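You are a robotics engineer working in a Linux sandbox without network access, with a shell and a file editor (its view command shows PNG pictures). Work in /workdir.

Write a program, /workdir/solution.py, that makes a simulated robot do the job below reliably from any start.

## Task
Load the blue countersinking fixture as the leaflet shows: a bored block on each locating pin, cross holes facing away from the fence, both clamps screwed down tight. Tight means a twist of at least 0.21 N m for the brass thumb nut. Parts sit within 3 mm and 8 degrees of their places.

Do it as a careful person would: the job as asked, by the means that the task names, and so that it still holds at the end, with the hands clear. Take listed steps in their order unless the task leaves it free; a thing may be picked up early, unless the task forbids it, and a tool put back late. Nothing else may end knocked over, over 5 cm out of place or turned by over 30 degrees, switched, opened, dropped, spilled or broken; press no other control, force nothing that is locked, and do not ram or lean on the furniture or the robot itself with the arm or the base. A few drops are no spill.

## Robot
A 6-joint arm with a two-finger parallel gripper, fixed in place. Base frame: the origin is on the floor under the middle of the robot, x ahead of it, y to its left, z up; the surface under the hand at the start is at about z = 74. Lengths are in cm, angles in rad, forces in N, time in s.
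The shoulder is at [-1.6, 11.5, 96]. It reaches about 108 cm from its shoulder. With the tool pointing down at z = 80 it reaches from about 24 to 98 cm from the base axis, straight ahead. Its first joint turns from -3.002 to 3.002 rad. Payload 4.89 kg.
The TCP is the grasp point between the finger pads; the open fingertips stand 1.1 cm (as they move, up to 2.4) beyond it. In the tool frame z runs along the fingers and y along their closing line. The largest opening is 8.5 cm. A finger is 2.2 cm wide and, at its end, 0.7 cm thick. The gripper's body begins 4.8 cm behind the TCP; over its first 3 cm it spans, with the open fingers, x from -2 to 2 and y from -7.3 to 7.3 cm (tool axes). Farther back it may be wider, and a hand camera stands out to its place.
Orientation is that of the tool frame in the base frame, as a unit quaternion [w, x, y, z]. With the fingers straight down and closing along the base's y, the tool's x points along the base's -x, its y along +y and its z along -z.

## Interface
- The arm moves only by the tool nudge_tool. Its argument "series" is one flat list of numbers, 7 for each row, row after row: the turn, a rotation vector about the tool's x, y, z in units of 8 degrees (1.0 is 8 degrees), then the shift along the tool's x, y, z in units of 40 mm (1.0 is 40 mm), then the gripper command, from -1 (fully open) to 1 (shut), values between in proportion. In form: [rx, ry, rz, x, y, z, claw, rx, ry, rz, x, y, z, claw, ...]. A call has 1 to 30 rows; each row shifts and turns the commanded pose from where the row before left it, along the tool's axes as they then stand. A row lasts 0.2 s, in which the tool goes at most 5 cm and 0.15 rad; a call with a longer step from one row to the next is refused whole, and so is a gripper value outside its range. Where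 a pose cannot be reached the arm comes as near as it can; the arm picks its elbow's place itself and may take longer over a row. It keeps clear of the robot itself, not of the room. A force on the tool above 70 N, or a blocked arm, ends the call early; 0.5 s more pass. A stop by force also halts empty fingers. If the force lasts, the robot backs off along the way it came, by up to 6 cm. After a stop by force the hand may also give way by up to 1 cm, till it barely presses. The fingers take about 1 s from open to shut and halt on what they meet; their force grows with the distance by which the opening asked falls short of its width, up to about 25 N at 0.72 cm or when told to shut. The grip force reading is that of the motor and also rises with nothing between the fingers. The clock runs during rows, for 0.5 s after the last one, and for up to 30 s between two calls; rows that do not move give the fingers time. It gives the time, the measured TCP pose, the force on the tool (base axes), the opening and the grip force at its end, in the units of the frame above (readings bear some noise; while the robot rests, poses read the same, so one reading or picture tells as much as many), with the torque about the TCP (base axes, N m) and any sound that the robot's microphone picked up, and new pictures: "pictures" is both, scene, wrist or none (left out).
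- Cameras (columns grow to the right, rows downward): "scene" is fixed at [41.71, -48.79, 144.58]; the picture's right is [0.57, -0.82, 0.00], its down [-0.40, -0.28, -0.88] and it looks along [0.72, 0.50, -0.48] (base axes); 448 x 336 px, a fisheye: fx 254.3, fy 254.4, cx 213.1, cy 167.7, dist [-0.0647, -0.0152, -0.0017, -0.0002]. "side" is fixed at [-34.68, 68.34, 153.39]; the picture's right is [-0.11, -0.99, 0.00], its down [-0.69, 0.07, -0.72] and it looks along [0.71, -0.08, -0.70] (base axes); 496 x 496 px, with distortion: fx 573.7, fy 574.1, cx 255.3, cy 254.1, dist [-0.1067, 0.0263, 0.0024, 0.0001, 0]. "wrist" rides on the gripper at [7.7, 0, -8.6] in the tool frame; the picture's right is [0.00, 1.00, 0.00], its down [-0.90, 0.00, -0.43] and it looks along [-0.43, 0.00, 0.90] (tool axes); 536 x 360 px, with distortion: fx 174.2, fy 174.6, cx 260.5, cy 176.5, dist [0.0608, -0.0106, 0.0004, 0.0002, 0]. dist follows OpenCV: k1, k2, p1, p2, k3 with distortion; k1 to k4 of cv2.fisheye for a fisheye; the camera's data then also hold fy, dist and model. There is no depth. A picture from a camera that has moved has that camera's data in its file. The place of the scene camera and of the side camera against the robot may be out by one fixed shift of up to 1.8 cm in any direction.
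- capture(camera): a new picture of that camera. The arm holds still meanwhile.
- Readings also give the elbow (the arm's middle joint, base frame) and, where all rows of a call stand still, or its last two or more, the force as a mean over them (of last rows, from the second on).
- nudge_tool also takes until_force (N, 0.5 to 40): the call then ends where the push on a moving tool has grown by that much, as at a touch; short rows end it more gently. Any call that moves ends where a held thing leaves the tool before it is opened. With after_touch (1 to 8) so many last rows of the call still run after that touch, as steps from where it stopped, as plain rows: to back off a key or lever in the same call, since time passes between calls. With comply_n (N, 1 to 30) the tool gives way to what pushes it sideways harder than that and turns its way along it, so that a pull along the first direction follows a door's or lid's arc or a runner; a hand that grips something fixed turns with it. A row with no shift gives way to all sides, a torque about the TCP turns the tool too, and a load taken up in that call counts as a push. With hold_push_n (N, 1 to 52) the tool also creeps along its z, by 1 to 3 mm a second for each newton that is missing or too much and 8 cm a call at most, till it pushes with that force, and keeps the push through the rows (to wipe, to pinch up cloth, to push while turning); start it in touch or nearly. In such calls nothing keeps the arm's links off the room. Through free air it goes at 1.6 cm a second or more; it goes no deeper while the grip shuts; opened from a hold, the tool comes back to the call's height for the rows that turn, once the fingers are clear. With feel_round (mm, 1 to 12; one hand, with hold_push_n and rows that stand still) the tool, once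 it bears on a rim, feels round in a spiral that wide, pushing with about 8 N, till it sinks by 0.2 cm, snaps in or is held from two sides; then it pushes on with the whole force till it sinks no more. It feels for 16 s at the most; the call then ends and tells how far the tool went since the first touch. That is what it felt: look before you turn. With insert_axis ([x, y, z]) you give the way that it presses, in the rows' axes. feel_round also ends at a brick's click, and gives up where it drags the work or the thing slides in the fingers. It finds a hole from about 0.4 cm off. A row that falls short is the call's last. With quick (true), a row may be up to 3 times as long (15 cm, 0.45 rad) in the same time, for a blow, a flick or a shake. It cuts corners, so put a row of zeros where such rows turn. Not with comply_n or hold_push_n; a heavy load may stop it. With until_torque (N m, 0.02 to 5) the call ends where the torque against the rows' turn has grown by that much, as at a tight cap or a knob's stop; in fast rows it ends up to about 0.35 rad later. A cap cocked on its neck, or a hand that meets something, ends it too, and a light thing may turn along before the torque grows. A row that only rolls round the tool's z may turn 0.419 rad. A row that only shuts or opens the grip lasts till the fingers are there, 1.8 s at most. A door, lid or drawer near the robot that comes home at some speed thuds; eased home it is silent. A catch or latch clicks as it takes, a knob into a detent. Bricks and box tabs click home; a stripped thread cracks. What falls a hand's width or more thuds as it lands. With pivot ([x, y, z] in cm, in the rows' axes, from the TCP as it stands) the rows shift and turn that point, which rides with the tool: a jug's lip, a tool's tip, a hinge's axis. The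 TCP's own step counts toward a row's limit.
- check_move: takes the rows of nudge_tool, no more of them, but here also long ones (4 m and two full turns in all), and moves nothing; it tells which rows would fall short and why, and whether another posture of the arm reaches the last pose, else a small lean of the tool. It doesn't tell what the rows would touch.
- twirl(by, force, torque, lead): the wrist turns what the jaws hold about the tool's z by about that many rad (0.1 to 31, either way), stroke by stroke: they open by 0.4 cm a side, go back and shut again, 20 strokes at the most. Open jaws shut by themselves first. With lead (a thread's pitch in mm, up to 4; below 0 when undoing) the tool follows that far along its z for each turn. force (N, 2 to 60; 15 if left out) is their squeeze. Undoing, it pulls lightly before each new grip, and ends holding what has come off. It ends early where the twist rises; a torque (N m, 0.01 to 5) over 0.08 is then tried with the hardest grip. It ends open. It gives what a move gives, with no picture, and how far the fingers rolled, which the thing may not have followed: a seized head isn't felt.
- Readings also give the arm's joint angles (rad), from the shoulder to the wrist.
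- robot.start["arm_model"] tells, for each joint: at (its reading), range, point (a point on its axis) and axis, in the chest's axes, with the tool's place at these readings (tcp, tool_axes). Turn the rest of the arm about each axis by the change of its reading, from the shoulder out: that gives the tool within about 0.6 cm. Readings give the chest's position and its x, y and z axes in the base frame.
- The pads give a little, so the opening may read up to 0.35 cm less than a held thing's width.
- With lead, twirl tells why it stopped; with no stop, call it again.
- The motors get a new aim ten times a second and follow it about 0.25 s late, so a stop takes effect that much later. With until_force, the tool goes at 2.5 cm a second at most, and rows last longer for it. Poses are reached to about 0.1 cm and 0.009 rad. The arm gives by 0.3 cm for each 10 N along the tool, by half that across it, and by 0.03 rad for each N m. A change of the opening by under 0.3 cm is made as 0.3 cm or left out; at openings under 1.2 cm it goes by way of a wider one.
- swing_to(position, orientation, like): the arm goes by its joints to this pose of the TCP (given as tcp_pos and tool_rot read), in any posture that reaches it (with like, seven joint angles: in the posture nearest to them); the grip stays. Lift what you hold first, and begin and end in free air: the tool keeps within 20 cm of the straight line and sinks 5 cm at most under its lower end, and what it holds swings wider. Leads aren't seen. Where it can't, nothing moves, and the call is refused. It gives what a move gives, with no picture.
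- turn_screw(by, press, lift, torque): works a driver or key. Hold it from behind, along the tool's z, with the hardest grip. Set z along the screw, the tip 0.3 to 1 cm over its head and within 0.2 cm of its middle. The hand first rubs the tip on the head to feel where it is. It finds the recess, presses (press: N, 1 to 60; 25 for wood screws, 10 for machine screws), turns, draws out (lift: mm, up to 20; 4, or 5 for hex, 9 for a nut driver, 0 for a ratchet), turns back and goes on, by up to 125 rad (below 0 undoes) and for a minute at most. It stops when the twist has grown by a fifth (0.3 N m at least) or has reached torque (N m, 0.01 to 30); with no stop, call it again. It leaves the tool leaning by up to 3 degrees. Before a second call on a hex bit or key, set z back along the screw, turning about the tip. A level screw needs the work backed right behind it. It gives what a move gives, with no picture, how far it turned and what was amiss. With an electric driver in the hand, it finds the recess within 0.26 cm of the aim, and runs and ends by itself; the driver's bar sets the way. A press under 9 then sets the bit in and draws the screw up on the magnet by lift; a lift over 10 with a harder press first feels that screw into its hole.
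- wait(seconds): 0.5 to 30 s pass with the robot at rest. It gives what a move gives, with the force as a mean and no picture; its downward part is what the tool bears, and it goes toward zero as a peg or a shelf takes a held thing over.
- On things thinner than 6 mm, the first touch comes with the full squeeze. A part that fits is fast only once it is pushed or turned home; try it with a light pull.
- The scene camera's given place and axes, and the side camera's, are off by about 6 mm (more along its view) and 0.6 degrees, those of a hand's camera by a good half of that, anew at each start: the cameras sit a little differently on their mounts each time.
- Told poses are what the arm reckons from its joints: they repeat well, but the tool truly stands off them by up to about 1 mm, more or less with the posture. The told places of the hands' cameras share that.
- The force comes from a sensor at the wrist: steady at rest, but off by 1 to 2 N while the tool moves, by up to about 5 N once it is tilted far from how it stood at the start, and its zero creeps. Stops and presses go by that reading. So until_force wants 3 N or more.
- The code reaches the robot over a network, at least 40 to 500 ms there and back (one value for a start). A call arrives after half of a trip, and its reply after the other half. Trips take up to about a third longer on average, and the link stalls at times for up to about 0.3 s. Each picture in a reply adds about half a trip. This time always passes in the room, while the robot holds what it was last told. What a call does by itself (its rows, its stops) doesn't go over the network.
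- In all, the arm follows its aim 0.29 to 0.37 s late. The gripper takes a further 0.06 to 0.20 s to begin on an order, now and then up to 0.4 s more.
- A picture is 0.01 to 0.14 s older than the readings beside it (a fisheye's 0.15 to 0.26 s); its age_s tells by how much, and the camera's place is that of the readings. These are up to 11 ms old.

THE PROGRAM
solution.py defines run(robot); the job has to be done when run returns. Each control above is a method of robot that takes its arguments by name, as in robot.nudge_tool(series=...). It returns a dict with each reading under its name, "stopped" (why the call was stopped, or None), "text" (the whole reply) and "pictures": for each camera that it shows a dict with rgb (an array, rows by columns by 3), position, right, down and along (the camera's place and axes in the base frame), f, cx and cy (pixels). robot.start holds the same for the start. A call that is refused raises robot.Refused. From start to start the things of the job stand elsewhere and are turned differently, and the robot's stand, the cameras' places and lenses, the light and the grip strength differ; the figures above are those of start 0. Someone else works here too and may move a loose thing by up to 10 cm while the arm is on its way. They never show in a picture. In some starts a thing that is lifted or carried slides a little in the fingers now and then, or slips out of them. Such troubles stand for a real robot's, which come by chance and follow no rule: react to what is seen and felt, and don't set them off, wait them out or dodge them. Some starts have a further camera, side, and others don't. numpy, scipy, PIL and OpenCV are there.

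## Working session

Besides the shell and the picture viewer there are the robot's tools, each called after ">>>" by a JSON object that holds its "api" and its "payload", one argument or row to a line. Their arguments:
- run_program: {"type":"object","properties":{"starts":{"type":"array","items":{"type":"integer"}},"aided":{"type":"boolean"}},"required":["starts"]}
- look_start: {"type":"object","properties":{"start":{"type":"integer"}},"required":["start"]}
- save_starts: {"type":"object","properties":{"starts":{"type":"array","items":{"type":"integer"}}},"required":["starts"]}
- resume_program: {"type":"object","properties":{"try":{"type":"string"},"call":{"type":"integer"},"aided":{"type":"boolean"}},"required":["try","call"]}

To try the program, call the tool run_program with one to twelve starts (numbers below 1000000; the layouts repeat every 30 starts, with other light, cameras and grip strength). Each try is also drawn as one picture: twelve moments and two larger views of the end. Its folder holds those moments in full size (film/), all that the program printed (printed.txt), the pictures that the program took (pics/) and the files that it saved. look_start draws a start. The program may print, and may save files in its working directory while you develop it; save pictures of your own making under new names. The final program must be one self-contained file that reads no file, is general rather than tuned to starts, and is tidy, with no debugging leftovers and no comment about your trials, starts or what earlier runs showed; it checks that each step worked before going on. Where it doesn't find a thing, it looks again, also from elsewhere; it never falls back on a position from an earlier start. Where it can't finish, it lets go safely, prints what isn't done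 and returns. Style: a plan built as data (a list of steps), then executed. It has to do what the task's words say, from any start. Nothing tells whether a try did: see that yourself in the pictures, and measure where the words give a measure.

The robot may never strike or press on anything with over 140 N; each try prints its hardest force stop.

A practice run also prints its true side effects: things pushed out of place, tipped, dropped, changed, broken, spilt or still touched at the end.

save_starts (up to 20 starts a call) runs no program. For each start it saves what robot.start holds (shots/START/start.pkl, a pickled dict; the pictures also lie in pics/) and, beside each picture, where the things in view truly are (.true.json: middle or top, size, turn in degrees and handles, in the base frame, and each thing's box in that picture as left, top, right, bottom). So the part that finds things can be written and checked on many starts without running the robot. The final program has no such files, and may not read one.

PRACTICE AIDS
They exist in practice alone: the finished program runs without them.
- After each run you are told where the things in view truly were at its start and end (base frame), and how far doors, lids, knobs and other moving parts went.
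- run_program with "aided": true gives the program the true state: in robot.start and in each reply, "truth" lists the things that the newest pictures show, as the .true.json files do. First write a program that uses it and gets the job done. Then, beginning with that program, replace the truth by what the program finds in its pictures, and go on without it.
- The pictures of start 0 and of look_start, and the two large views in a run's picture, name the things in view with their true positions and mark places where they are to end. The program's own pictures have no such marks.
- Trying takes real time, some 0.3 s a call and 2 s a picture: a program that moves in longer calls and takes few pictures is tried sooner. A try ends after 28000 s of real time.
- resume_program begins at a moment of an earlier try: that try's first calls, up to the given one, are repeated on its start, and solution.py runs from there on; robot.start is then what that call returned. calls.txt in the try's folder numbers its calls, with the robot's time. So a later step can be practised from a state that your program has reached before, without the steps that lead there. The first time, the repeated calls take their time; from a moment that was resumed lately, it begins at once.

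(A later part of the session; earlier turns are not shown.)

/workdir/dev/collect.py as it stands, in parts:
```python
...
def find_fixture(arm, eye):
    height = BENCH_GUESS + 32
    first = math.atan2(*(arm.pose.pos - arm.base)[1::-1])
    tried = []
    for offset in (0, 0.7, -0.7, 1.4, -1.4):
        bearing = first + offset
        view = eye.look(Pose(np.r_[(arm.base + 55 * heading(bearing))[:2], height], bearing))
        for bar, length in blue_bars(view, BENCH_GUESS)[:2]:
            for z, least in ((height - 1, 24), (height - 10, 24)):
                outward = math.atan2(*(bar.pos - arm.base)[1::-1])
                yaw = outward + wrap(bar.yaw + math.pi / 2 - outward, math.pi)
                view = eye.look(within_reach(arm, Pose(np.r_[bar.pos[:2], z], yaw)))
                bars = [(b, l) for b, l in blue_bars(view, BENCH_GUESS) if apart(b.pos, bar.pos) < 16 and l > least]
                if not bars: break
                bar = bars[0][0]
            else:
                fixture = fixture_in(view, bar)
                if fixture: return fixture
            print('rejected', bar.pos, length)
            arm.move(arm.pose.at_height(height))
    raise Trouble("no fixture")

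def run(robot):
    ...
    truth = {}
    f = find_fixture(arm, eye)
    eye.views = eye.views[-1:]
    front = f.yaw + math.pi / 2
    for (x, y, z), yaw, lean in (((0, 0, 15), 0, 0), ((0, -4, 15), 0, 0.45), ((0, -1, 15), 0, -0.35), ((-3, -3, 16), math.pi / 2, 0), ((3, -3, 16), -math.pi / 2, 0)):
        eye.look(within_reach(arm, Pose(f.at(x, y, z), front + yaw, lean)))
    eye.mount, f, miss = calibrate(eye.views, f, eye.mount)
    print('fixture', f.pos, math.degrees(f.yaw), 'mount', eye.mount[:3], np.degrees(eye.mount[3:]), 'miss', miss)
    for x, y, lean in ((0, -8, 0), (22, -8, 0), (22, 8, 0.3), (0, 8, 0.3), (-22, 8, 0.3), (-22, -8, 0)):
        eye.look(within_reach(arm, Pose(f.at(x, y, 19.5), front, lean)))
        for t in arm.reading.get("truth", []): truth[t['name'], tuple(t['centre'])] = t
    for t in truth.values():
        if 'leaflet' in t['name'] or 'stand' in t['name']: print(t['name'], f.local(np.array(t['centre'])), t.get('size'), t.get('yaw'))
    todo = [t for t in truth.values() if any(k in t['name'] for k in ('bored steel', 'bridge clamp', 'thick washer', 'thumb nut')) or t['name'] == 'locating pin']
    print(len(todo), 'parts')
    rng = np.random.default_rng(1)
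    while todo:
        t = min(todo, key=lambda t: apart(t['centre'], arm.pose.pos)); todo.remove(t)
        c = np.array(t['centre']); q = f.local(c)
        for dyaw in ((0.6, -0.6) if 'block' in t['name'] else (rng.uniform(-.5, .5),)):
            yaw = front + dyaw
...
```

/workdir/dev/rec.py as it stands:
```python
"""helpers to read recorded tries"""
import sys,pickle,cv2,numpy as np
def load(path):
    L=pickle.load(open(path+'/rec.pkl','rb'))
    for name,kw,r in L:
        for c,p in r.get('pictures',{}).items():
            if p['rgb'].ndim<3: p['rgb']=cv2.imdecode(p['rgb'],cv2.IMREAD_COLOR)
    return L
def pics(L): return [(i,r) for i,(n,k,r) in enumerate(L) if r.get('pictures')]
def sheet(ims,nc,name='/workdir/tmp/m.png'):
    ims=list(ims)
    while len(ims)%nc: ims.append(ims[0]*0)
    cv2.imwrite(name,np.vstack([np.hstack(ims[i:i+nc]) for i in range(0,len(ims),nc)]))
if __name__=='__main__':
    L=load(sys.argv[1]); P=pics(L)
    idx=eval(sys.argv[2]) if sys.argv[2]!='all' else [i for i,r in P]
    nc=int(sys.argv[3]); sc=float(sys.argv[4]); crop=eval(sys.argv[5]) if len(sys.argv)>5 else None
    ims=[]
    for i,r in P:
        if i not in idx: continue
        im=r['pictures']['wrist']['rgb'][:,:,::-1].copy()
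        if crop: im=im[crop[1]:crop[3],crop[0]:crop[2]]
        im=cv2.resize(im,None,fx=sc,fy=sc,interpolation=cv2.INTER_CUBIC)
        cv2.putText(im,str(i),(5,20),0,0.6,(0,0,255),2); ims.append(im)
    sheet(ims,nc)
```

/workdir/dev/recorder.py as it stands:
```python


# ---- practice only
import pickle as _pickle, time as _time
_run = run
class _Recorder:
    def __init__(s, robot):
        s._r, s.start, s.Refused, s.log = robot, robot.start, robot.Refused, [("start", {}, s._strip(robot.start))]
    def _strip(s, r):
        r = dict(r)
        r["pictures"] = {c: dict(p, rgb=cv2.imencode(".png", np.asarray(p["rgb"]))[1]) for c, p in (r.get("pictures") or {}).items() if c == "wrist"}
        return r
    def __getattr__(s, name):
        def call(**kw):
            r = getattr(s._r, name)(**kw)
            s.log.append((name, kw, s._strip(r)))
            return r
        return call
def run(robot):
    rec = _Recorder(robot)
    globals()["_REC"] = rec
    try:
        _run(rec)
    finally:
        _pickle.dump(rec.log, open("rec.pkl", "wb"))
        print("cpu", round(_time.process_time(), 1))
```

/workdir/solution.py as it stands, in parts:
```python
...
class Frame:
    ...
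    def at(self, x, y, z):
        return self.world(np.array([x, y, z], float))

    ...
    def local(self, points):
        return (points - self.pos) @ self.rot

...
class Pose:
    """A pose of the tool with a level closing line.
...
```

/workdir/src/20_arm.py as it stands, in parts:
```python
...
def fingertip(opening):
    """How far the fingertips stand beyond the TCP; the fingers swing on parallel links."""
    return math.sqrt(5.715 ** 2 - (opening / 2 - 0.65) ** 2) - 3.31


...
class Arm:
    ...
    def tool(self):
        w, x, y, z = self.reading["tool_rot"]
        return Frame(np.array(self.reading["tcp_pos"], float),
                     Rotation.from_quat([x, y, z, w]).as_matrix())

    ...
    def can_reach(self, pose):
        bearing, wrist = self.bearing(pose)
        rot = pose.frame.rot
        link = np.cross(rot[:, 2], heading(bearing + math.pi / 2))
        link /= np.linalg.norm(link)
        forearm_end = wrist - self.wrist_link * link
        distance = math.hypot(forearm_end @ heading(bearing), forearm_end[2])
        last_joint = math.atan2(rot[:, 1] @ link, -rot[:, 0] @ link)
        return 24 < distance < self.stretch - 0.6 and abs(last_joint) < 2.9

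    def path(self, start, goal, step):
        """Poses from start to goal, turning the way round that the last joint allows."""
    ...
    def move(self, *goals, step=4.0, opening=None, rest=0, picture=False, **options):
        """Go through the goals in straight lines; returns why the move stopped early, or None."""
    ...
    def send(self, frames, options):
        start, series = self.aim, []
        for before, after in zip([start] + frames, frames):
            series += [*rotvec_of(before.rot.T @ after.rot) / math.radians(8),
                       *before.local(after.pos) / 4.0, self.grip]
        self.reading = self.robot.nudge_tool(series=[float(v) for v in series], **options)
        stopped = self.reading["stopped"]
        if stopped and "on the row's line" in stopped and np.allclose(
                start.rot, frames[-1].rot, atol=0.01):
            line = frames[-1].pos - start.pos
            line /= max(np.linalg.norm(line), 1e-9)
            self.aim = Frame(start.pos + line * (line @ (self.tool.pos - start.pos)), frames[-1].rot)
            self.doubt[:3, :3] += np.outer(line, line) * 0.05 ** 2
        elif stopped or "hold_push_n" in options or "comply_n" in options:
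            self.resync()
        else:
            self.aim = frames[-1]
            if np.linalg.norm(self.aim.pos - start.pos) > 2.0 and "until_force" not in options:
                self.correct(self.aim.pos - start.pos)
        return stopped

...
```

```bash
cd /workdir; python3 - <<'E'
s=open('src/20_arm.py').read()
s=s.replace('''        stopped = self.reading["stopped"]
''','''        stopped = self.reading["stopped"] or next(
            (key for key in self.reading if key.startswith("out of reach")), None)
''')
s=s.replace("return 24 < distance < self.stretch - 0.6 and abs(last_joint) < 2.9","return 24 < distance < self.stretch - 0.6 and abs(last_joint) < 2.9 and abs(bearing) < 1.9")
open('src/20_arm.py','w').write(s)
s=open('dev/collect.py').read()
s=s.replace('''    for offset in (0, 0.7, -0.7, 1.4, -1.4):
        bearing = first + offset
''','''    for bearing in sorted(np.arange(-3, 4) * 0.6, key=lambda b: abs(b - first)):
''')
s=s.replace('''    for x, y, lean in ((0, -8, 0),''','''    arm.move(Pose(f.at(0, -1.5, 15), front + math.pi / 2), opening=0)
    arm.move(Pose(f.at(0, -1.5, 2.2 + 2.4 + 0.7), front + math.pi / 2))
    st = arm.move(Pose(f.at(0, -1.5, 2.2 + 2.4 - 0.7), front + math.pi / 2), step=0.1, until_force=4)
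    print('touch: bench', round(arm.tool.pos[2] - fingertip(arm.opening) - 2.2, 2), arm.reading['force'], bool(st))
    arm.move(Pose(f.at(0, -1.5, 15), front + math.pi / 2))
    arm.move(opening=8.5)
    for x, y, lean in ((0, -8, 0),''')
s=s.replace("print(t['name'], f.local(np.array(t['centre'])), t.get('size'), t.get('yaw'))","print(t['name'][-7:], f.local(np.array(t['centre'])), t.get('yaw'), end=' ')")
open('dev/collect.py','w').write(s)
E
cat src/*.py dev/collect.py dev/recorder.py > solution.py; python3 -c "import solution"
```

```text
(no output)
```

>>> {"api": "run_program", "payload": {
  "starts": [2,3,4,5,8,11,19,20,24,26,27,29],
  "aided": true
}}

```text
start 2: the program ran to its end; ended at 100 s after 37 calls; force stops 0; side effects: none; picture: runs/008_start2/film.png
truly, at the start (base frame, cm): locating pin middle [42.8, 77.1, 76.0], turned -116.0 degrees; bored steel block middle [11.6, 66.8, 75.8], turned -11.0 degrees; locating pin middle [31.8, 94.8, 76.0], turned 115.0 degrees; bored steel block middle [2.5, 90.7, 75.8], turned -95.0 degrees; locating pin middle [11.2, 84.0, 76.0], turned -66.0 degrees; bored steel block middle [22.9, 97.7, 75.8], turned -27.0 degrees; locating pin middle [40.7, 58.5, 76.0], turned 111.0 degrees; bored steel block middle [23.4, 58.4, 75.8], turned -132.0 degrees; bridge clamp middle [2.5, 80.4, 75.0], turned 14.0 degrees; thick washer middle [38.0, 66.0, 74.2], turned -170.0 degrees; bridge clamp middle [32.3, 69.2, 75.0], turned -69.0 degrees; thick washer middle [34.8, 52.5, 74.2], turned -43.0 degrees; brass thumb nut middle [15.9, 61.9, 74.8], turned -111.0 degrees; brass thumb nut middle [46.0, 69.8, 74.8], turned -96.0 degrees
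truly, at the end (base frame, cm): locating pin middle [42.8, 77.1, 76.0], turned -116.0 degrees; bored steel block middle [11.6, 66.8, 75.8], turned -11.0 degrees; locating pin middle [31.8, 94.8, 76.0], turned 115.0 degrees; bored steel block middle [2.5, 90.7, 75.8], turned -95.0 degrees; locating pin middle [11.2, 84.0, 76.0], turned -66.0 degrees; bored steel block middle [22.9, 97.7, 75.8], turned -27.0 degrees; locating pin middle [40.7, 58.5, 76.0], turned 111.0 degrees; bored steel block middle [23.4, 58.4, 75.8], turned -132.0 degrees; bridge clamp middle [2.5, 80.4, 75.0], turned 14.0 degrees; thick washer middle [38.0, 66.0, 74.2], turned -170.0 degrees; bridge clamp middle [32.3, 69.2, 75.0], turned -69.0 degrees; thick washer middle [34.8, 52.5, 74.2], turned -43.0 degrees; brass thumb nut middle [15.9, 61.9, 74.8], turned -111.0 degrees; brass thumb nut middle [46.0, 69.8, 74.8], turned -96.0 degrees; locating pin stand middle [20.3, 72.6, 75.0], turned -45.0 degrees; black air line middle [-9.5, 102.2, 74.3]
fixture [29.11 81.48 74.04] -44.86428804237249 mount [-0.2  -0.21  1.04] [ 0.08  0.29 -0.22] miss 0.07198756165651332
touch: bench 74.04 [1.0, -0.8, 0.6] True
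n stand [  0.02 -12.51   0.96] -45.0 leaflet [ 6.47 26.08 13.26] -45.0 14 parts
t 99.5
cpu 1.5

start 3: the program ran to its end; ended at 98 s after 37 calls; force stops 0; side effects: none; picture: runs/008_start3/film.png
truly, at the start (base frame, cm): locating pin middle [31.9, 58.6, 76.0], turned 92.0 degrees; bored steel block middle [28.8, 97.9, 75.8], turned 66.0 degrees; locating pin middle [8.6, 82.2, 76.0], turned 28.0 degrees; bored steel block middle [18.7, 83.1, 75.8], turned 44.0 degrees; locating pin middle [34.7, 90.6, 75.2], turned -143.0 degrees; bored steel block middle [13.4, 90.8, 75.8], turned 21.0 degrees; locating pin middle [54.4, 52.9, 76.0], turned 98.0 degrees; bored steel block middle [13.2, 75.4, 75.8], turned 35.0 degrees; bridge clamp middle [24.1, 73.8, 75.0], turned -158.0 degrees; thick washer middle [49.9, 78.8, 74.2], turned 129.0 degrees; bridge clamp middle [35.6, 51.8, 75.0], turned -124.0 degrees; thick washer middle [48.6, 49.7, 74.2], turned 38.0 degrees; brass thumb nut middle [53.9, 59.6, 74.8], turned 151.0 degrees; brass thumb nut middle [56.0, 69.4, 74.8], turned 64.0 degrees; locating pin stand middle [34.4, 65.5, 75.0], turned -45.0 degrees
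truly, at the end (base frame, cm): locating pin middle [31.9, 58.6, 76.0], turned 92.0 degrees; bored steel block middle [28.8, 97.9, 75.8], turned 66.0 degrees; locating pin middle [8.6, 82.2, 76.0], turned 28.0 degrees; bored steel block middle [18.7, 83.1, 75.8], turned 44.0 degrees; locating pin middle [34.7, 90.6, 75.2], turned -143.0 degrees; bored steel block middle [13.4, 90.8, 75.8], turned 21.0 degrees; locating pin middle [54.4, 52.9, 76.0], turned 98.0 degrees; bored steel block middle [13.2, 75.4, 75.8], turned 35.0 degrees; bridge clamp middle [24.1, 73.8, 75.0], turned -158.0 degrees; thick washer middle [49.9, 78.8, 74.2], turned 129.0 degrees; bridge clamp middle [35.6, 51.8, 75.0], turned -124.0 degrees; thick washer middle [48.6, 49.7, 74.2], turned 38.0 degrees; brass thumb nut middle [53.9, 59.6, 74.8], turned 151.0 degrees; brass thumb nut middle [56.0, 69.4, 74.8], turned 64.0 degrees; black air plug middle [14.9, 102.0, 74.7], turned 135.0 degrees; black air plug middle [11.5, 105.4, 74.7], turned 135.0 degrees
fixture [43.2  74.38 73.91] -44.90768064269564 mount [ 0.24 -0.04  0.15] [-0.21  0.13  0.04] miss 0.059196375979894356
touch: bench 73.98 [-0.2, 0.9, 0.7] True
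n stand [  0.03 -12.5    1.09] -45.0 leaflet [ 6.25 25.46 13.39] -42.0 14 parts
t 98.2
cpu 1.5

start 4: the program ran to its end; ended at 118 s after 38 calls; force stops 0; side effects: none; picture: runs/008_start4/film.png
truly, at the start (base frame, cm): locating pin middle [81.3, 51.5, 76.0], turned -81.0 degrees; bored steel block middle [83.6, 44.2, 75.8], turned -65.0 degrees; locating pin middle [66.6, 41.9, 76.0], turned 13.0 degrees; bored steel block middle [71.2, 48.3, 75.8], turned 26.0 degrees; locating pin middle [86.3, 34.2, 76.0], turned 53.0 degrees; bored steel block middle [56.8, 30.8, 75.8], turned 56.0 degrees; locating pin middle [61.3, 42.6, 76.0], turned 86.0 degrees; bored steel block middle [58.0, 56.3, 75.8], turned 5.0 degrees; bridge clamp middle [85.8, 22.0, 75.0], turned -125.0 degrees; thick washer middle [84.1, 16.3, 74.2], turned 84.0 degrees; bridge clamp middle [67.7, 11.3, 75.0], turned 168.0 degrees; thick washer middle [87.9, 31.7, 74.2], turned 147.0 degrees; brass thumb nut middle [65.4, 2.3, 74.8], turned -66.0 degrees; brass thumb nut middle [87.1, 0.2, 74.8], turned -92.0 degrees
truly, at the end (base frame, cm): locating pin middle [81.3, 51.5, 76.0], turned -81.0 degrees; bored steel block middle [83.6, 44.2, 75.8], turned -65.0 degrees; locating pin middle [66.6, 41.9, 76.0], turned 13.0 degrees; bored steel block middle [71.2, 48.3, 75.8], turned 26.0 degrees; locating pin middle [86.3, 34.2, 76.0], turned 53.0 degrees; bored steel block middle [56.8, 30.8, 75.8], turned 56.0 degrees; locating pin middle [61.3, 42.6, 76.0], turned 86.0 degrees; bored steel block middle [58.0, 56.3, 75.8], turned 5.0 degrees; bridge clamp middle [85.8, 22.0, 75.0], turned -125.0 degrees; thick washer middle [84.1, 16.3, 74.2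], turned 84.0 degrees; bridge clamp middle [67.7, 11.3, 75.0], turned 168.0 degrees; thick washer middle [87.9, 31.7, 74.2], turned 147.0 degrees; brass thumb nut middle [65.4, 2.3, 74.8], turned -66.0 degrees; brass thumb nut middle [87.1, 0.2, 74.8], turned -92.0 degrees; black air line middle [65.6, 69.0, 74.3]; black air plug middle [77.6, 66.6, 74.7], turned 90.0 degrees
fixture [78.24 27.   74.03] -89.77753249623346 mount [-0.1   0.4   0.99] [-0.18 -0.13 -0.35] miss 0.04770777244031524
touch: bench 74.06 [-0.6, 0.3, 1.0] True
n stand [ -0.05 -12.54   0.97] -90.0 leaflet [ 0.29 24.46 13.27] -94.0 14 parts
t 118.0
cpu 1.6

start 5: the program ran to its end; ended at 101 s after 37 calls; force stops 0; side effects: none; picture: runs/008_start5/film.png
truly, at the start (base frame, cm): locating pin middle [68.6, 48.6, 76.0], turned 39.0 degrees; bored steel block middle [72.3, 54.7, 75.8], turned 169.0 degrees; locating pin middle [85.0, 13.0, 76.0], turned -94.0 degrees; bored steel block middle [83.0, 57.4, 75.8], turned -167.0 degrees; locating pin middle [61.9, 47.6, 76.0], turned -35.0 degrees; bored steel block middle [59.8, 57.6, 75.8], turned 140.0 degrees; locating pin middle [58.2, 40.4, 76.0], turned -95.0 degrees; bored steel block middle [59.3, 30.8, 75.8], turned 12.0 degrees; bridge clamp middle [65.1, 4.7, 75.0], turned -86.0 degrees; thick washer middle [83.6, 20.8, 74.2], turned -31.0 degrees; bridge clamp middle [66.6, 11.9, 75.0], turned -9.0 degrees; thick washer middle [71.7, 31.6, 74.2], turned 139.0 degrees; brass thumb nut middle [98.3, 10.7, 74.8], turned -95.0 degrees; brass thumb nut middle [86.2, 6.7, 74.8], turned -68.0 degrees; locating pin stand middle [65.7, 32.0, 75.0], turned -90.0 degrees
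truly, at the end (base frame, cm): locating pin middle [68.6, 48.6, 76.0], turned 39.0 degrees; bored steel block middle [72.3, 54.7, 75.8], turned 169.0 degrees; locating pin middle [85.0, 13.0, 76.0], turned -94.0 degrees; bored steel block middle [83.0, 57.4, 75.8], turned -167.0 degrees; locating pin middle [61.9, 47.6, 76.0], turned -35.0 degrees; bored steel block middle [59.8, 57.6, 75.8], turned 140.0 degrees; locating pin middle [58.2, 40.4, 76.0], turned -95.0 degrees; bored steel block middle [59.3, 30.8, 75.8], turned 12.0 degrees; bridge clamp middle [65.1, 4.7, 75.0], turned -86.0 degrees; thick washer middle [83.6, 20.8, 74.2], turned -31.0 degrees; bridge clamp middle [66.6, 11.9, 75.0], turned -9.0 degrees; thick washer middle [71.7, 31.6, 74.2], turned 139.0 degrees; brass thumb nut middle [98.3, 10.7, 74.8], turned -95.0 degrees; brass thumb nut middle [86.2, 6.7, 74.8], turned -68.0 degrees; black air plug middle [77.6, 71.6, 74.7], turned 90.0 degrees; black air plug middle [77.6, 76.4, 74.7], turned 90.0 degrees
fixture [78.26 32.05 74.03] -89.92664146875092 mount [ 0.31 -0.02 -0.25] [0.17 0.09 0.36] miss 0.059815094361492176
touch: bench 73.99 [0.1, 0.1, 0.5] True
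n stand [  0.03 -12.56   0.97] -90.0 leaflet [-4.62 23.15 13.27] -90.0 14 parts
t 101.2
cpu 1.4

start 8: the program ran to its end; ended at 104 s after 37 calls; force stops 0; side effects: none; picture: runs/008_start8/film.png
truly, at the start (base frame, cm): locating pin middle [31.4, 43.3, 76.0], turned -44.0 degrees; bored steel block middle [24.8, 75.7, 75.8], turned -38.0 degrees; locating pin middle [12.4, 86.9, 76.0], turned -29.0 degrees; bored steel block middle [43.5, 76.3, 75.8], turned -156.0 degrees; locating pin middle [38.9, 73.7, 75.2], turned 149.0 degrees; bored steel block middle [15.1, 69.4, 75.8], turned 116.0 degrees; locating pin middle [43.6, 45.3, 76.0], turned -105.0 degrees; bored steel block middle [20.3, 87.5, 75.8], turned -117.0 degrees; bridge clamp middle [19.9, 56.1, 75.0], turned -151.0 degrees; thick washer middle [40.5, 41.3, 74.2], turned 85.0 degrees; bridge clamp middle [53.3, 43.4, 75.0], turned 170.0 degrees; thick washer middle [57.4, 52.1, 74.2], turned 179.0 degrees; brass thumb nut middle [33.5, 61.7, 74.8], turned -74.0 degrees; brass thumb nut middle [52.1, 63.4, 74.8], turned -133.0 degrees
truly, at the end (base frame, cm): locating pin middle [31.4, 43.3, 76.0], turned -44.0 degrees; bored steel block middle [24.8, 75.7, 75.8], turned -38.0 degrees; locating pin middle [12.4, 86.9, 76.0], turned -29.0 degrees; bored steel block middle [43.5, 76.3, 75.8], turned -156.0 degrees; locating pin middle [38.9, 73.7, 75.2], turned 149.0 degrees; bored steel block middle [15.1, 69.4, 75.8], turned 116.0 degrees; locating pin middle [43.6, 45.3, 76.0], turned -105.0 degrees; bored steel block middle [20.3, 87.5, 75.8], turned -117.0 degrees; bridge clamp middle [19.9, 56.1, 75.0], turned -151.0 degrees; thick washer middle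 [40.5, 41.3, 74.2], turned 85.0 degrees; bridge clamp middle [53.3, 43.4, 75.0], turned 170.0 degrees; thick washer middle [57.4, 52.1, 74.2], turned 179.0 degrees; brass thumb nut middle [33.5, 61.7, 74.8], turned -74.0 degrees; brass thumb nut middle [52.1, 63.4, 74.8], turned -133.0 degrees; fixture leaflet middle [57.7, 81.7, 87.3], turned -45.0 degrees; locating pin stand middle [30.9, 54.9, 75.0], turned -45.0 degrees
fixture [39.68 63.8  73.9 ] -44.96143705416172 mount [ 0.22 -0.17 -0.65] [-0.46 -0.23 -0.21] miss 0.051598095051994836
touch: bench 73.98 [-0.5, 0.5, 1.1] True
n stand [  0.07 -12.5    1.1 ] -45.0 leaflet [ 0.1 25.4 13.4] -45.0 14 parts
t 103.7
cpu 1.6

start 11: the program ran to its end; ended at 106 s after 38 calls; force stops 0; side effects: none; picture: runs/008_start11/film.png
truly, at the start (base frame, cm): locating pin middle [75.0, 14.1, 76.0], turned -163.0 degrees; bored steel block middle [61.5, 42.4, 75.8], turned 78.0 degrees; locating pin middle [61.2, 5.3, 76.0], turned -157.0 degrees; bored steel block middle [58.9, 31.0, 75.8], turned 169.0 degrees; locating pin middle [50.3, 28.0, 76.0], turned -164.0 degrees; bored steel block middle [62.8, 21.7, 75.8], turned 133.0 degrees; locating pin middle [96.6, 0.5, 76.0], turned -84.0 degrees; bored steel block middle [73.9, 33.0, 75.8], turned -51.0 degrees; bridge clamp middle [76.1, -9.9, 75.0], turned 97.0 degrees; bridge clamp middle [82.3, -0.2, 75.0], turned -137.0 degrees; thick washer middle [70.3, -1.6, 74.2], turned 24.0 degrees; brass thumb nut middle [88.5, 19.5, 74.8], turned -33.0 degrees; brass thumb nut middle [84.0, -6.6, 74.8], turned 99.0 degrees
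truly, at the end (base frame, cm): locating pin middle [75.0, 14.1, 76.0], turned -163.0 degrees; bored steel block middle [61.5, 42.4, 75.8], turned 78.0 degrees; locating pin middle [61.2, 5.3, 76.0], turned -157.0 degrees; bored steel block middle [58.9, 31.0, 75.8], turned 169.0 degrees; locating pin middle [50.3, 28.0, 76.0], turned -164.0 degrees; bored steel block middle [62.8, 21.7, 75.8], turned 133.0 degrees; locating pin middle [96.6, 0.5, 76.0], turned -84.0 degrees; bored steel block middle [73.9, 33.0, 75.8], turned -51.0 degrees; bridge clamp middle [76.1, -9.9, 75.0], turned 97.0 degrees; bridge clamp middle [82.3, -0.2, 75.0], turned -137.0 degrees; thick washer middle [70.3, -1.6, 74.2], turned 24.0 degrees; brass thumb nut middle [88.5, 19.5, 74.8], turned -33.0 degrees; brass thumb nut middle [84.0, -6.6, 74.8], turned 99.0 degrees; locating pin stand middle [69.8, 9.0, 75.0], turned -45.0 degrees; fixture leaflet middle [97.1, 35.4, 87.3], turned -43.0 degrees; flanged bush middle [118.6, -29.9, 76.3], turned -45.0 degrees
fixture [78.64 17.8  73.98] -45.01555523322366 mount [ 0.15 -0.22  0.01] [ 0.25  0.07 -0.19] miss 0.05270236509151971
touch: bench 74.06 [0.1, 1.2, 0.9] True
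n stand [ -0.03 -12.47   1.02] -45.0 leaflet [ 0.6  25.5  13.32] -43.0 14 parts
t 105.5
cpu 1.6

start 19: the program ran to its end; ended at 95 s after 37 calls; force stops 0; side effects: none; picture: runs/008_start19/film.png
truly, at the start (base frame, cm): locating pin middle [14.3, 54.0, 76.0], turned -5.0 degrees; bored steel block middle [7.5, 71.7, 75.8], turned -43.0 degrees; locating pin middle [22.5, 68.8, 75.2], turned -52.0 degrees; bored steel block middle [32.5, 75.3, 75.8], turned -162.0 degrees; locating pin middle [45.1, 44.9, 76.0], turned -75.0 degrees; bored steel block middle [21.7, 80.1, 75.8], turned -104.0 degrees; locating pin middle [47.9, 61.4, 76.0], turned -171.0 degrees; bored steel block middle [35.7, 39.9, 75.8], turned 52.0 degrees; bridge clamp middle [68.6, 56.1, 75.0], turned -178.0 degrees; thick washer middle [47.8, 34.0, 74.2], turned -51.0 degrees; bridge clamp middle [56.5, 51.1, 75.0], turned -26.0 degrees; thick washer middle [25.0, 45.0, 74.2], turned -19.0 degrees; brass thumb nut middle [41.4, 33.2, 74.8], turned -162.0 degrees; brass thumb nut middle [53.6, 37.9, 74.8], turned -49.0 degrees
truly, at the end (base frame, cm): locating pin middle [14.3, 54.0, 76.0], turned -5.0 degrees; bored steel block middle [7.5, 71.7, 75.8], turned -43.0 degrees; locating pin middle [22.5, 68.8, 75.2], turned -52.0 degrees; bored steel block middle [32.5, 75.3, 75.8], turned -162.0 degrees; locating pin middle [45.1, 44.9, 76.0], turned -75.0 degrees; bored steel block middle [21.7, 80.1, 75.8], turned -104.0 degrees; locating pin middle [47.9, 61.4, 76.0], turned -171.0 degrees; bored steel block middle [35.7, 39.9, 75.8], turned 52.0 degrees; bridge clamp middle [68.6, 56.1, 75.0], turned -178.0 degrees; thick washer middle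 [47.8, 34.0, 74.2], turned -51.0 degrees; bridge clamp middle [56.5, 51.1, 75.0], turned -26.0 degrees; thick washer middle [25.0, 45.0, 74.2], turned -19.0 degrees; brass thumb nut middle [41.4, 33.2, 74.8], turned -162.0 degrees; brass thumb nut middle [53.6, 37.9, 74.8], turned -49.0 degrees; locating pin stand middle [20.3, 59.8, 75.0], turned -58.0 degrees; black air line middle [-2.4, 81.0, 74.3]
fixture [36.17 60.2  73.93] -44.84896480580747 mount [-0.28 -0.21  0.46] [-0.3   0.05 -0.64] miss 0.04990969590224381
touch: bench 73.99 [0.2, 0.5, 0.4] True
n stand [-10.97 -11.48   1.07] -58.0 leaflet [-5.86 23.37 13.37] -44.0 14 parts
t 95.0
cpu 1.4

start 20: the program crashed; ended at 26 s after 6 calls; force stops 0; side effects: none; picture: runs/008_start20/film.png
truly, at the start (base frame, cm): locating pin middle [65.2, 29.4, 76.0], turned -128.0 degrees; bored steel block middle [65.2, 48.1, 75.8], turned -125.0 degrees; locating pin middle [51.0, 25.8, 76.0], turned 111.0 degrees; bored steel block middle [61.4, 15.8, 75.8], turned -21.0 degrees; locating pin middle [60.9, 6.9, 76.0], turned 38.0 degrees; bored steel block middle [53.2, 62.8, 75.8], turned -60.0 degrees; locating pin middle [84.9, 35.0, 76.0], turned 86.0 degrees; bored steel block middle [82.9, 52.4, 75.8], turned -153.0 degrees; bridge clamp middle [84.7, 20.9, 75.0], turned -101.0 degrees; thick washer middle [75.9, 16.6, 74.2], turned -132.0 degrees; bridge clamp middle [85.9, 8.2, 75.0], turned 10.0 degrees; thick washer middle [52.7, 17.4, 74.2], turned 125.0 degrees; brass thumb nut middle [82.3, 27.6, 74.8], turned 24.0 degrees; brass thumb nut middle [50.9, 4.3, 74.8], turned 35.0 degrees; locating pin stand middle [60.7, 32.0, 75.0], turned -90.0 degrees; steel axle middle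 [59.2, -31.5, 78.4], turned -90.0 degrees
truly, at the end (base frame, cm): locating pin middle [65.2, 29.4, 76.0], turned -128.0 degrees; bored steel block middle [65.2, 48.1, 75.8], turned -125.0 degrees; locating pin middle [51.0, 25.8, 76.0], turned 111.0 degrees; bored steel block middle [61.4, 15.8, 75.8], turned -21.0 degrees; locating pin middle [60.9, 6.9, 76.0], turned 38.0 degrees; bored steel block middle [53.2, 62.8, 75.8], turned -60.0 degrees; locating pin middle [84.9, 35.0, 76.0], turned 86.0 degrees; bored steel block middle [82.9, 52.4, 75.8], turned -153.0 degrees; bridge clamp middle [84.7, 20.9, 75.0], turned -101.0 degrees; bridge clamp middle [85.9, 8.2, 75.0], turned 10.0 degrees; thick washer middle [52.7, 17.4, 74.2], turned 125.0 degrees; brass thumb nut middle [82.3, 27.6, 74.8], turned 24.0 degrees; brass thumb nut middle [50.9, 4.3, 74.8], turned 35.0 degrees
cpu 0.7
Traceback (most recent call last):
  File "solution.py", line 546, in run
    _run(rec)
    ~~~~^^^^^
  File "solution.py", line 491, in run
    f = find_fixture(arm, eye)
  File "solution.py", line 471, in find_fixture
    view = eye.look(Pose(np.r_[(arm.base + 55 * heading(bearing))[:2], height], bearing))
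  File "solution.py", line 455, in look
    if stopped: raise Trouble("stopped " + stopped)
                ^^^^^^^^^^^^^^^^^^^^^^^^^^^^^^^^^^^
<run_path>.Trouble: stopped out of reach, approached as far as the arm can

start 24: the program crashed; ended at 40 s after 13 calls; force stops 0; side effects: none; picture: runs/008_start24/film.png
truly, at the start (base frame, cm): locating pin middle [56.2, 62.8, 76.0], turned 21.0 degrees; bored steel block middle [19.0, 70.0, 75.8], turned 132.0 degrees; locating pin middle [51.9, 63.7, 75.2], turned -48.0 degrees; bored steel block middle [9.1, 79.4, 75.8], turned 79.0 degrees; locating pin middle [37.1, 40.8, 76.0], turned 33.0 degrees; bored steel block middle [8.3, 69.1, 75.8], turned -121.0 degrees; locating pin middle [38.8, 78.1, 76.0], turned 46.0 degrees; bored steel block middle [27.7, 78.5, 75.8], turned 57.0 degrees; bridge clamp middle [62.1, 51.0, 75.0], turned -51.0 degrees; thick washer middle [47.8, 70.9, 74.2], turned 96.0 degrees; bridge clamp middle [51.5, 47.6, 75.0], turned 12.0 degrees; thick washer middle [34.7, 35.4, 74.2], turned -111.0 degrees; brass thumb nut middle [42.0, 36.4, 74.8], turned 151.0 degrees; brass thumb nut middle [47.5, 43.2, 74.8], turned 33.0 degrees; locating pin stand middle [30.9, 54.9, 75.0], turned -45.0 degrees
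truly, at the end (base frame, cm): locating pin middle [56.2, 62.8, 76.0], turned 21.0 degrees; bored steel block middle [19.0, 70.0, 75.8], turned 132.0 degrees; locating pin middle [51.9, 63.7, 75.2], turned -48.0 degrees; bored steel block middle [9.1, 79.4, 75.8], turned 79.0 degrees; locating pin middle [37.1, 40.8, 76.0], turned 33.0 degrees; bored steel block middle [8.3, 69.1, 75.8], turned -121.0 degrees; locating pin middle [38.8, 78.1, 76.0], turned 46.0 degrees; bored steel block middle [27.7, 78.5, 75.8], turned 57.0 degrees; bridge clamp middle [62.1, 51.0, 75.0], turned -51.0 degrees; thick washer middle [47.8, 70.9, 74.2], turned 96.0 degrees; bridge clamp middle [51.5, 47.6, 75.0], turned 12.0 degrees; thick washer middle [34.7, 35.4, 74.2], turned -111.0 degrees; brass thumb nut middle [42.0, 36.4, 74.8], turned 151.0 degrees; brass thumb nut middle [47.5, 43.2, 74.8], turned 33.0 degrees
rejected [38.78 62.59 74.  ] 27.932750223787586
rejected [39.03 62.4  74.  ] 28.63782463805517
rejected [35.96 66.19 74.  ] 21.190097767831414
cpu 1.0
Traceback (most recent call last):
  File "solution.py", line 546, in run
    _run(rec)
    ~~~~^^^^^
  File "solution.py", line 491, in run
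    f = find_fixture(arm, eye)
  File "solution.py", line 471, in find_fixture
    view = eye.look(Pose(np.r_[(arm.base + 55 * heading(bearing))[:2], height], bearing))
  File "solution.py", line 455, in look
    if stopped: raise Trouble("stopped " + stopped)
                ^^^^^^^^^^^^^^^^^^^^^^^^^^^^^^^^^^^
<run_path>.Trouble: stopped out of reach, approached as far as the arm can

start 26: the program ran to its end; ended at 95 s after 37 calls; force stops 0; side effects: none; picture: runs/008_start26/film.png
truly, at the start (base frame, cm): locating pin middle [43.3, 89.3, 76.0], turned -30.0 degrees; bored steel block middle [18.1, 92.5, 75.8], turned -110.0 degrees; locating pin middle [31.2, 74.4, 75.2], turned 129.0 degrees; bored steel block middle [28.2, 87.7, 75.8], turned -141.0 degrees; locating pin middle [38.0, 90.6, 76.0], turned -12.0 degrees; bored steel block middle [23.2, 67.5, 75.8], turned -126.0 degrees; locating pin middle [16.6, 72.6, 76.0], turned 105.0 degrees; bored steel block middle [32.0, 56.1, 75.8], turned -130.0 degrees; bridge clamp middle [51.9, 78.9, 75.0], turned -90.0 degrees; thick washer middle [36.8, 50.5, 74.2], turned 142.0 degrees; bridge clamp middle [53.4, 46.7, 75.0], turned -31.0 degrees; thick washer middle [51.5, 59.8, 74.2], turned -92.0 degrees; brass thumb nut middle [68.8, 62.3, 74.8], turned 75.0 degrees; brass thumb nut middle [56.8, 65.8, 74.8], turned -63.0 degrees; locating pin stand middle [34.4, 65.5, 75.0], turned -45.0 degrees
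truly, at the end (base frame, cm): locating pin middle [43.3, 89.3, 76.0], turned -30.0 degrees; bored steel block middle [18.1, 92.5, 75.8], turned -110.0 degrees; locating pin middle [31.2, 74.4, 75.2], turned 129.0 degrees; bored steel block middle [28.2, 87.7, 75.8], turned -141.0 degrees; locating pin middle [38.0, 90.6, 76.0], turned -12.0 degrees; bored steel block middle [23.2, 67.5, 75.8], turned -126.0 degrees; locating pin middle [16.6, 72.6, 76.0], turned 105.0 degrees; bored steel block middle [32.0, 56.1, 75.8], turned -130.0 degrees; bridge clamp middle [51.9, 78.9, 75.0], turned -90.0 degrees; thick washer middle [36.8, 50.5, 74.2], turned 142.0 degrees; bridge clamp middle [53.4, 46.7, 75.0], turned -31.0 degrees; thick washer middle [51.5, 59.8, 74.2], turned -92.0 degrees; brass thumb nut middle [68.8, 62.3, 74.8], turned 75.0 degrees; brass thumb nut middle [56.8, 65.8, 74.8], turned -63.0 degrees; fixture leaflet middle [61.2, 92.3, 87.3], turned -45.0 degrees; locating pin stand middle [34.4, 65.5, 75.0], turned -45.0 degrees
fixture [43.22 74.45 74.02] -44.898292029627555 mount [-0.01 -0.02 -0.15] [-0.06 -0.11 -0.12] miss 0.04098795613933248
touch: bench 74.05 [-0.2, 0.2, 0.8] True
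n stand [  0.07 -12.57   0.98] -45.0 leaflet [ 0.14 25.34 13.28] -45.0 14 parts
t 94.5
cpu 1.5

start 27: the program ran to its end; ended at 97 s after 37 calls; force stops 0; side effects: none; picture: runs/008_start27/film.png
truly, at the start (base frame, cm): locating pin middle [49.5, 52.5, 75.2], turned -139.0 degrees; bored steel block middle [24.1, 87.7, 75.8], turned -79.0 degrees; locating pin middle [36.6, 82.5, 76.0], turned -114.0 degrees; bored steel block middle [13.6, 69.7, 75.8], turned -135.0 degrees; locating pin middle [50.0, 49.3, 76.0], turned -179.0 degrees; bored steel block middle [10.1, 75.9, 75.8], turned -63.0 degrees; locating pin middle [6.3, 69.1, 76.0], turned -76.0 degrees; bored steel block middle [41.5, 74.2, 75.8], turned 150.0 degrees; bridge clamp middle [57.3, 55.3, 75.0], turned -102.0 degrees; thick washer middle [51.7, 43.3, 74.2], turned 75.0 degrees; bridge clamp middle [43.7, 45.3, 75.0], turned 173.0 degrees; thick washer middle [25.5, 51.1, 74.2], turned 125.0 degrees; brass thumb nut middle [48.6, 68.9, 74.8], turned 82.0 degrees; brass thumb nut middle [39.1, 55.7, 74.8], turned -130.0 degrees
truly, at the end (base frame, cm): locating pin middle [49.5, 52.5, 75.2], turned -139.0 degrees; bored steel block middle [24.1, 87.7, 75.8], turned -79.0 degrees; locating pin middle [36.6, 82.5, 76.0], turned -114.0 degrees; bored steel block middle [13.6, 69.7, 75.8], turned -135.0 degrees; locating pin middle [50.0, 49.3, 76.0], turned -179.0 degrees; bored steel block middle [10.1, 75.9, 75.8], turned -63.0 degrees; locating pin middle [6.3, 69.1, 76.0], turned -76.0 degrees; bored steel block middle [41.5, 74.2, 75.8], turned 150.0 degrees; bridge clamp middle [57.3, 55.3, 75.0], turned -102.0 degrees; thick washer middle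 [51.7, 43.3, 74.2], turned 75.0 degrees; bridge clamp middle [43.7, 45.3, 75.0], turned 173.0 degrees; thick washer middle [25.5, 51.1, 74.2], turned 125.0 degrees; brass thumb nut middle [48.6, 68.9, 74.8], turned 82.0 degrees; brass thumb nut middle [39.1, 55.7, 74.8], turned -130.0 degrees; locating pin stand middle [27.4, 58.5, 75.0], turned -45.0 degrees; fixture leaflet middle [51.5, 86.8, 87.3], turned -47.0 degrees
fixture [36.27 67.31 73.95] -44.95075497655429 mount [0.28 0.24 0.17] [ 0.16  0.28 -0.22] miss 0.05059686308059376
touch: bench 74.0 [0.4, 0.2, 1.7] True
n stand [ -0.05 -12.5    1.05] -45.0 leaflet [-2.98 24.55 13.35] -47.0 14 parts
t 96.7
cpu 1.5

start 29: the program ran to its end; ended at 100 s after 37 calls; force stops 0; side effects: none; picture: runs/008_start29/film.png
truly, at the start (base frame, cm): locating pin middle [34.4, 87.1, 76.0], turned -121.0 degrees; bored steel block middle [2.3, 82.6, 75.8], turned 124.0 degrees; locating pin middle [24.9, 89.8, 76.0], turned -175.0 degrees; bored steel block middle [10.8, 92.4, 75.8], turned -134.0 degrees; locating pin middle [16.1, 76.1, 76.0], turned -168.0 degrees; bored steel block middle [-8.9, 91.7, 75.8], turned 139.0 degrees; locating pin middle [24.8, 70.3, 75.2], turned -50.0 degrees; bored steel block middle [8.0, 69.1, 75.8], turned -43.0 degrees; bridge clamp middle [25.5, 48.1, 75.0], turned 146.0 degrees; thick washer middle [37.6, 55.7, 74.2], turned -106.0 degrees; bridge clamp middle [35.3, 49.3, 75.0], turned 152.0 degrees; thick washer middle [29.6, 56.8, 74.2], turned -2.0 degrees; brass thumb nut middle [28.3, 84.4, 74.8], turned -4.0 degrees; brass thumb nut middle [12.9, 61.3, 74.8], turned 45.0 degrees
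truly, at the end (base frame, cm): locating pin middle [34.4, 87.1, 76.0], turned -121.0 degrees; bored steel block middle [2.3, 82.6, 75.8], turned 124.0 degrees; locating pin middle [24.9, 89.8, 76.0], turned -175.0 degrees; bored steel block middle [10.8, 92.4, 75.8], turned -134.0 degrees; locating pin middle [16.1, 76.1, 76.0], turned -168.0 degrees; bored steel block middle [-8.9, 91.7, 75.8], turned 139.0 degrees; locating pin middle [24.8, 70.3, 75.2], turned -50.0 degrees; bored steel block middle [8.0, 69.1, 75.8], turned -43.0 degrees; bridge clamp middle [25.5, 48.1, 75.0], turned 146.0 degrees; thick washer middle [37.6, 55.7, 74.2], turned -106.0 degrees; bridge clamp middle [35.3, 49.3, 75.0], turned 152.0 degrees; thick washer middle [29.6, 56.8, 74.2], turned -2.0 degrees; brass thumb nut middle [28.3, 84.4, 74.8], turned -4.0 degrees; brass thumb nut middle [12.9, 61.3, 74.8], turned 45.0 degrees; locating pin stand middle [16.7, 69.1, 75.0], turned -45.0 degrees; steel axle middle [60.6, 23.1, 78.4], turned -45.0 degrees
fixture [25.59 77.95 74.04] -44.98238320783985 mount [-0.48 -0.07  1.05] [-0.33  0.43  0.16] miss 0.07339418231536854
touch: bench 74.04 [0.1, 0.0, 0.7] True
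n stand [ -0.03 -12.55   0.96] -45.0 leaflet [ 1.11 25.64 13.26] -45.0 14 parts
t 99.5
cpu 1.6
```

```bash
cd /workdir; python3 - <<'E'
import sys; sys.path.insert(0,'dev')
from rec import *
ims=[]
for s,idx in ((20,(1,2)),(24,(1,2,3,6))):
    L=load(f'runs/008_start{s}')
    print([(i,r['tcp_pos']) for i,r in pics(L)], L[-1][2]['joint angles'],L[-1][2].get('out of reach, approached as far as the arm can'))
    ims+=[L[i][2]['pictures']['wrist']['rgb'][:,:,::-1] for i in idx]
sheet(ims,3)
E
```

```text
[(0, [57.77, 2.33, 104.31]), (1, [60.99, -0.01, 106.03]), (2, [51.39, 31.1, 105.98]), (3, [51.41, -31.07, 105.96]), (4, [25.97, 51.25, 106.04]), (5, [26.01, -51.36, 105.92]), (6, [13.64, -11.03, 105.94])] [-2.487, -1.309, 0.0, 2.25, 0.942, 1.571, -2.438] row 11 (row 11: the arm can't take that pose from this posture; short by 1.0 cm and 0.035 rad)
[(0, [21.66, 37.44, 102.65]), (1, [25.95, 51.25, 105.98]), (2, [38.78, 62.57, 104.92]), (4, [51.4, 31.02, 105.9]), (5, [39.05, 62.4, 105.09]), (7, [-6.45, 53.55, 105.98]), (8, [35.96, 66.21, 105.02]), (10, [61.06, -0.0, 106.02]), (11, [51.49, -31.06, 106.0]), (12, [26.01, -51.25, 106.0]), (13, [-3.6, -53.38, 105.94])] [-2.0, 0.101, 0.0, 1.679, 1.777, 1.567, -0.251] row 9 (row 9: the arm would meet the robot's body; short by 2.9 cm and 0.052 rad)Traceback (most recent call last):
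  File "<stdin>", line 7, in <module>
KeyError: 'wrist'
```

View /workdir/tmp/m.png

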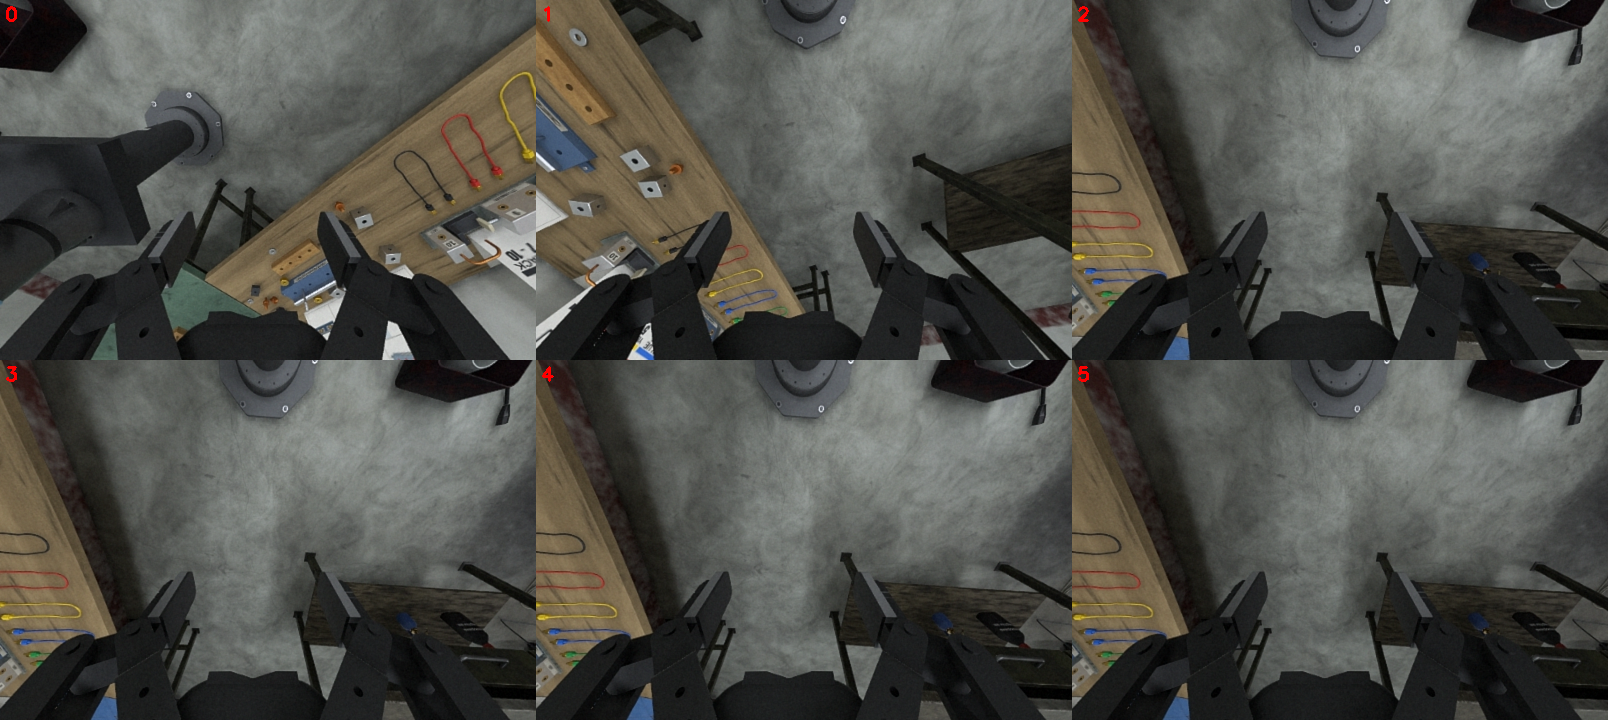

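```bash
cd /workdir; python3 - <<'E'
import sys; sys.path.insert(0,'dev')
from rec import *
ims=[]
for s,idx in ((20,(1,2)),(24,(1,2))):
    L=load(f'runs/008_start{s}')
    ims+=[L[i][2]['pictures']['wrist']['rgb'][:,:,::-1] for i in idx]
sheet(ims,2)
E
```

```text
(no output)
```

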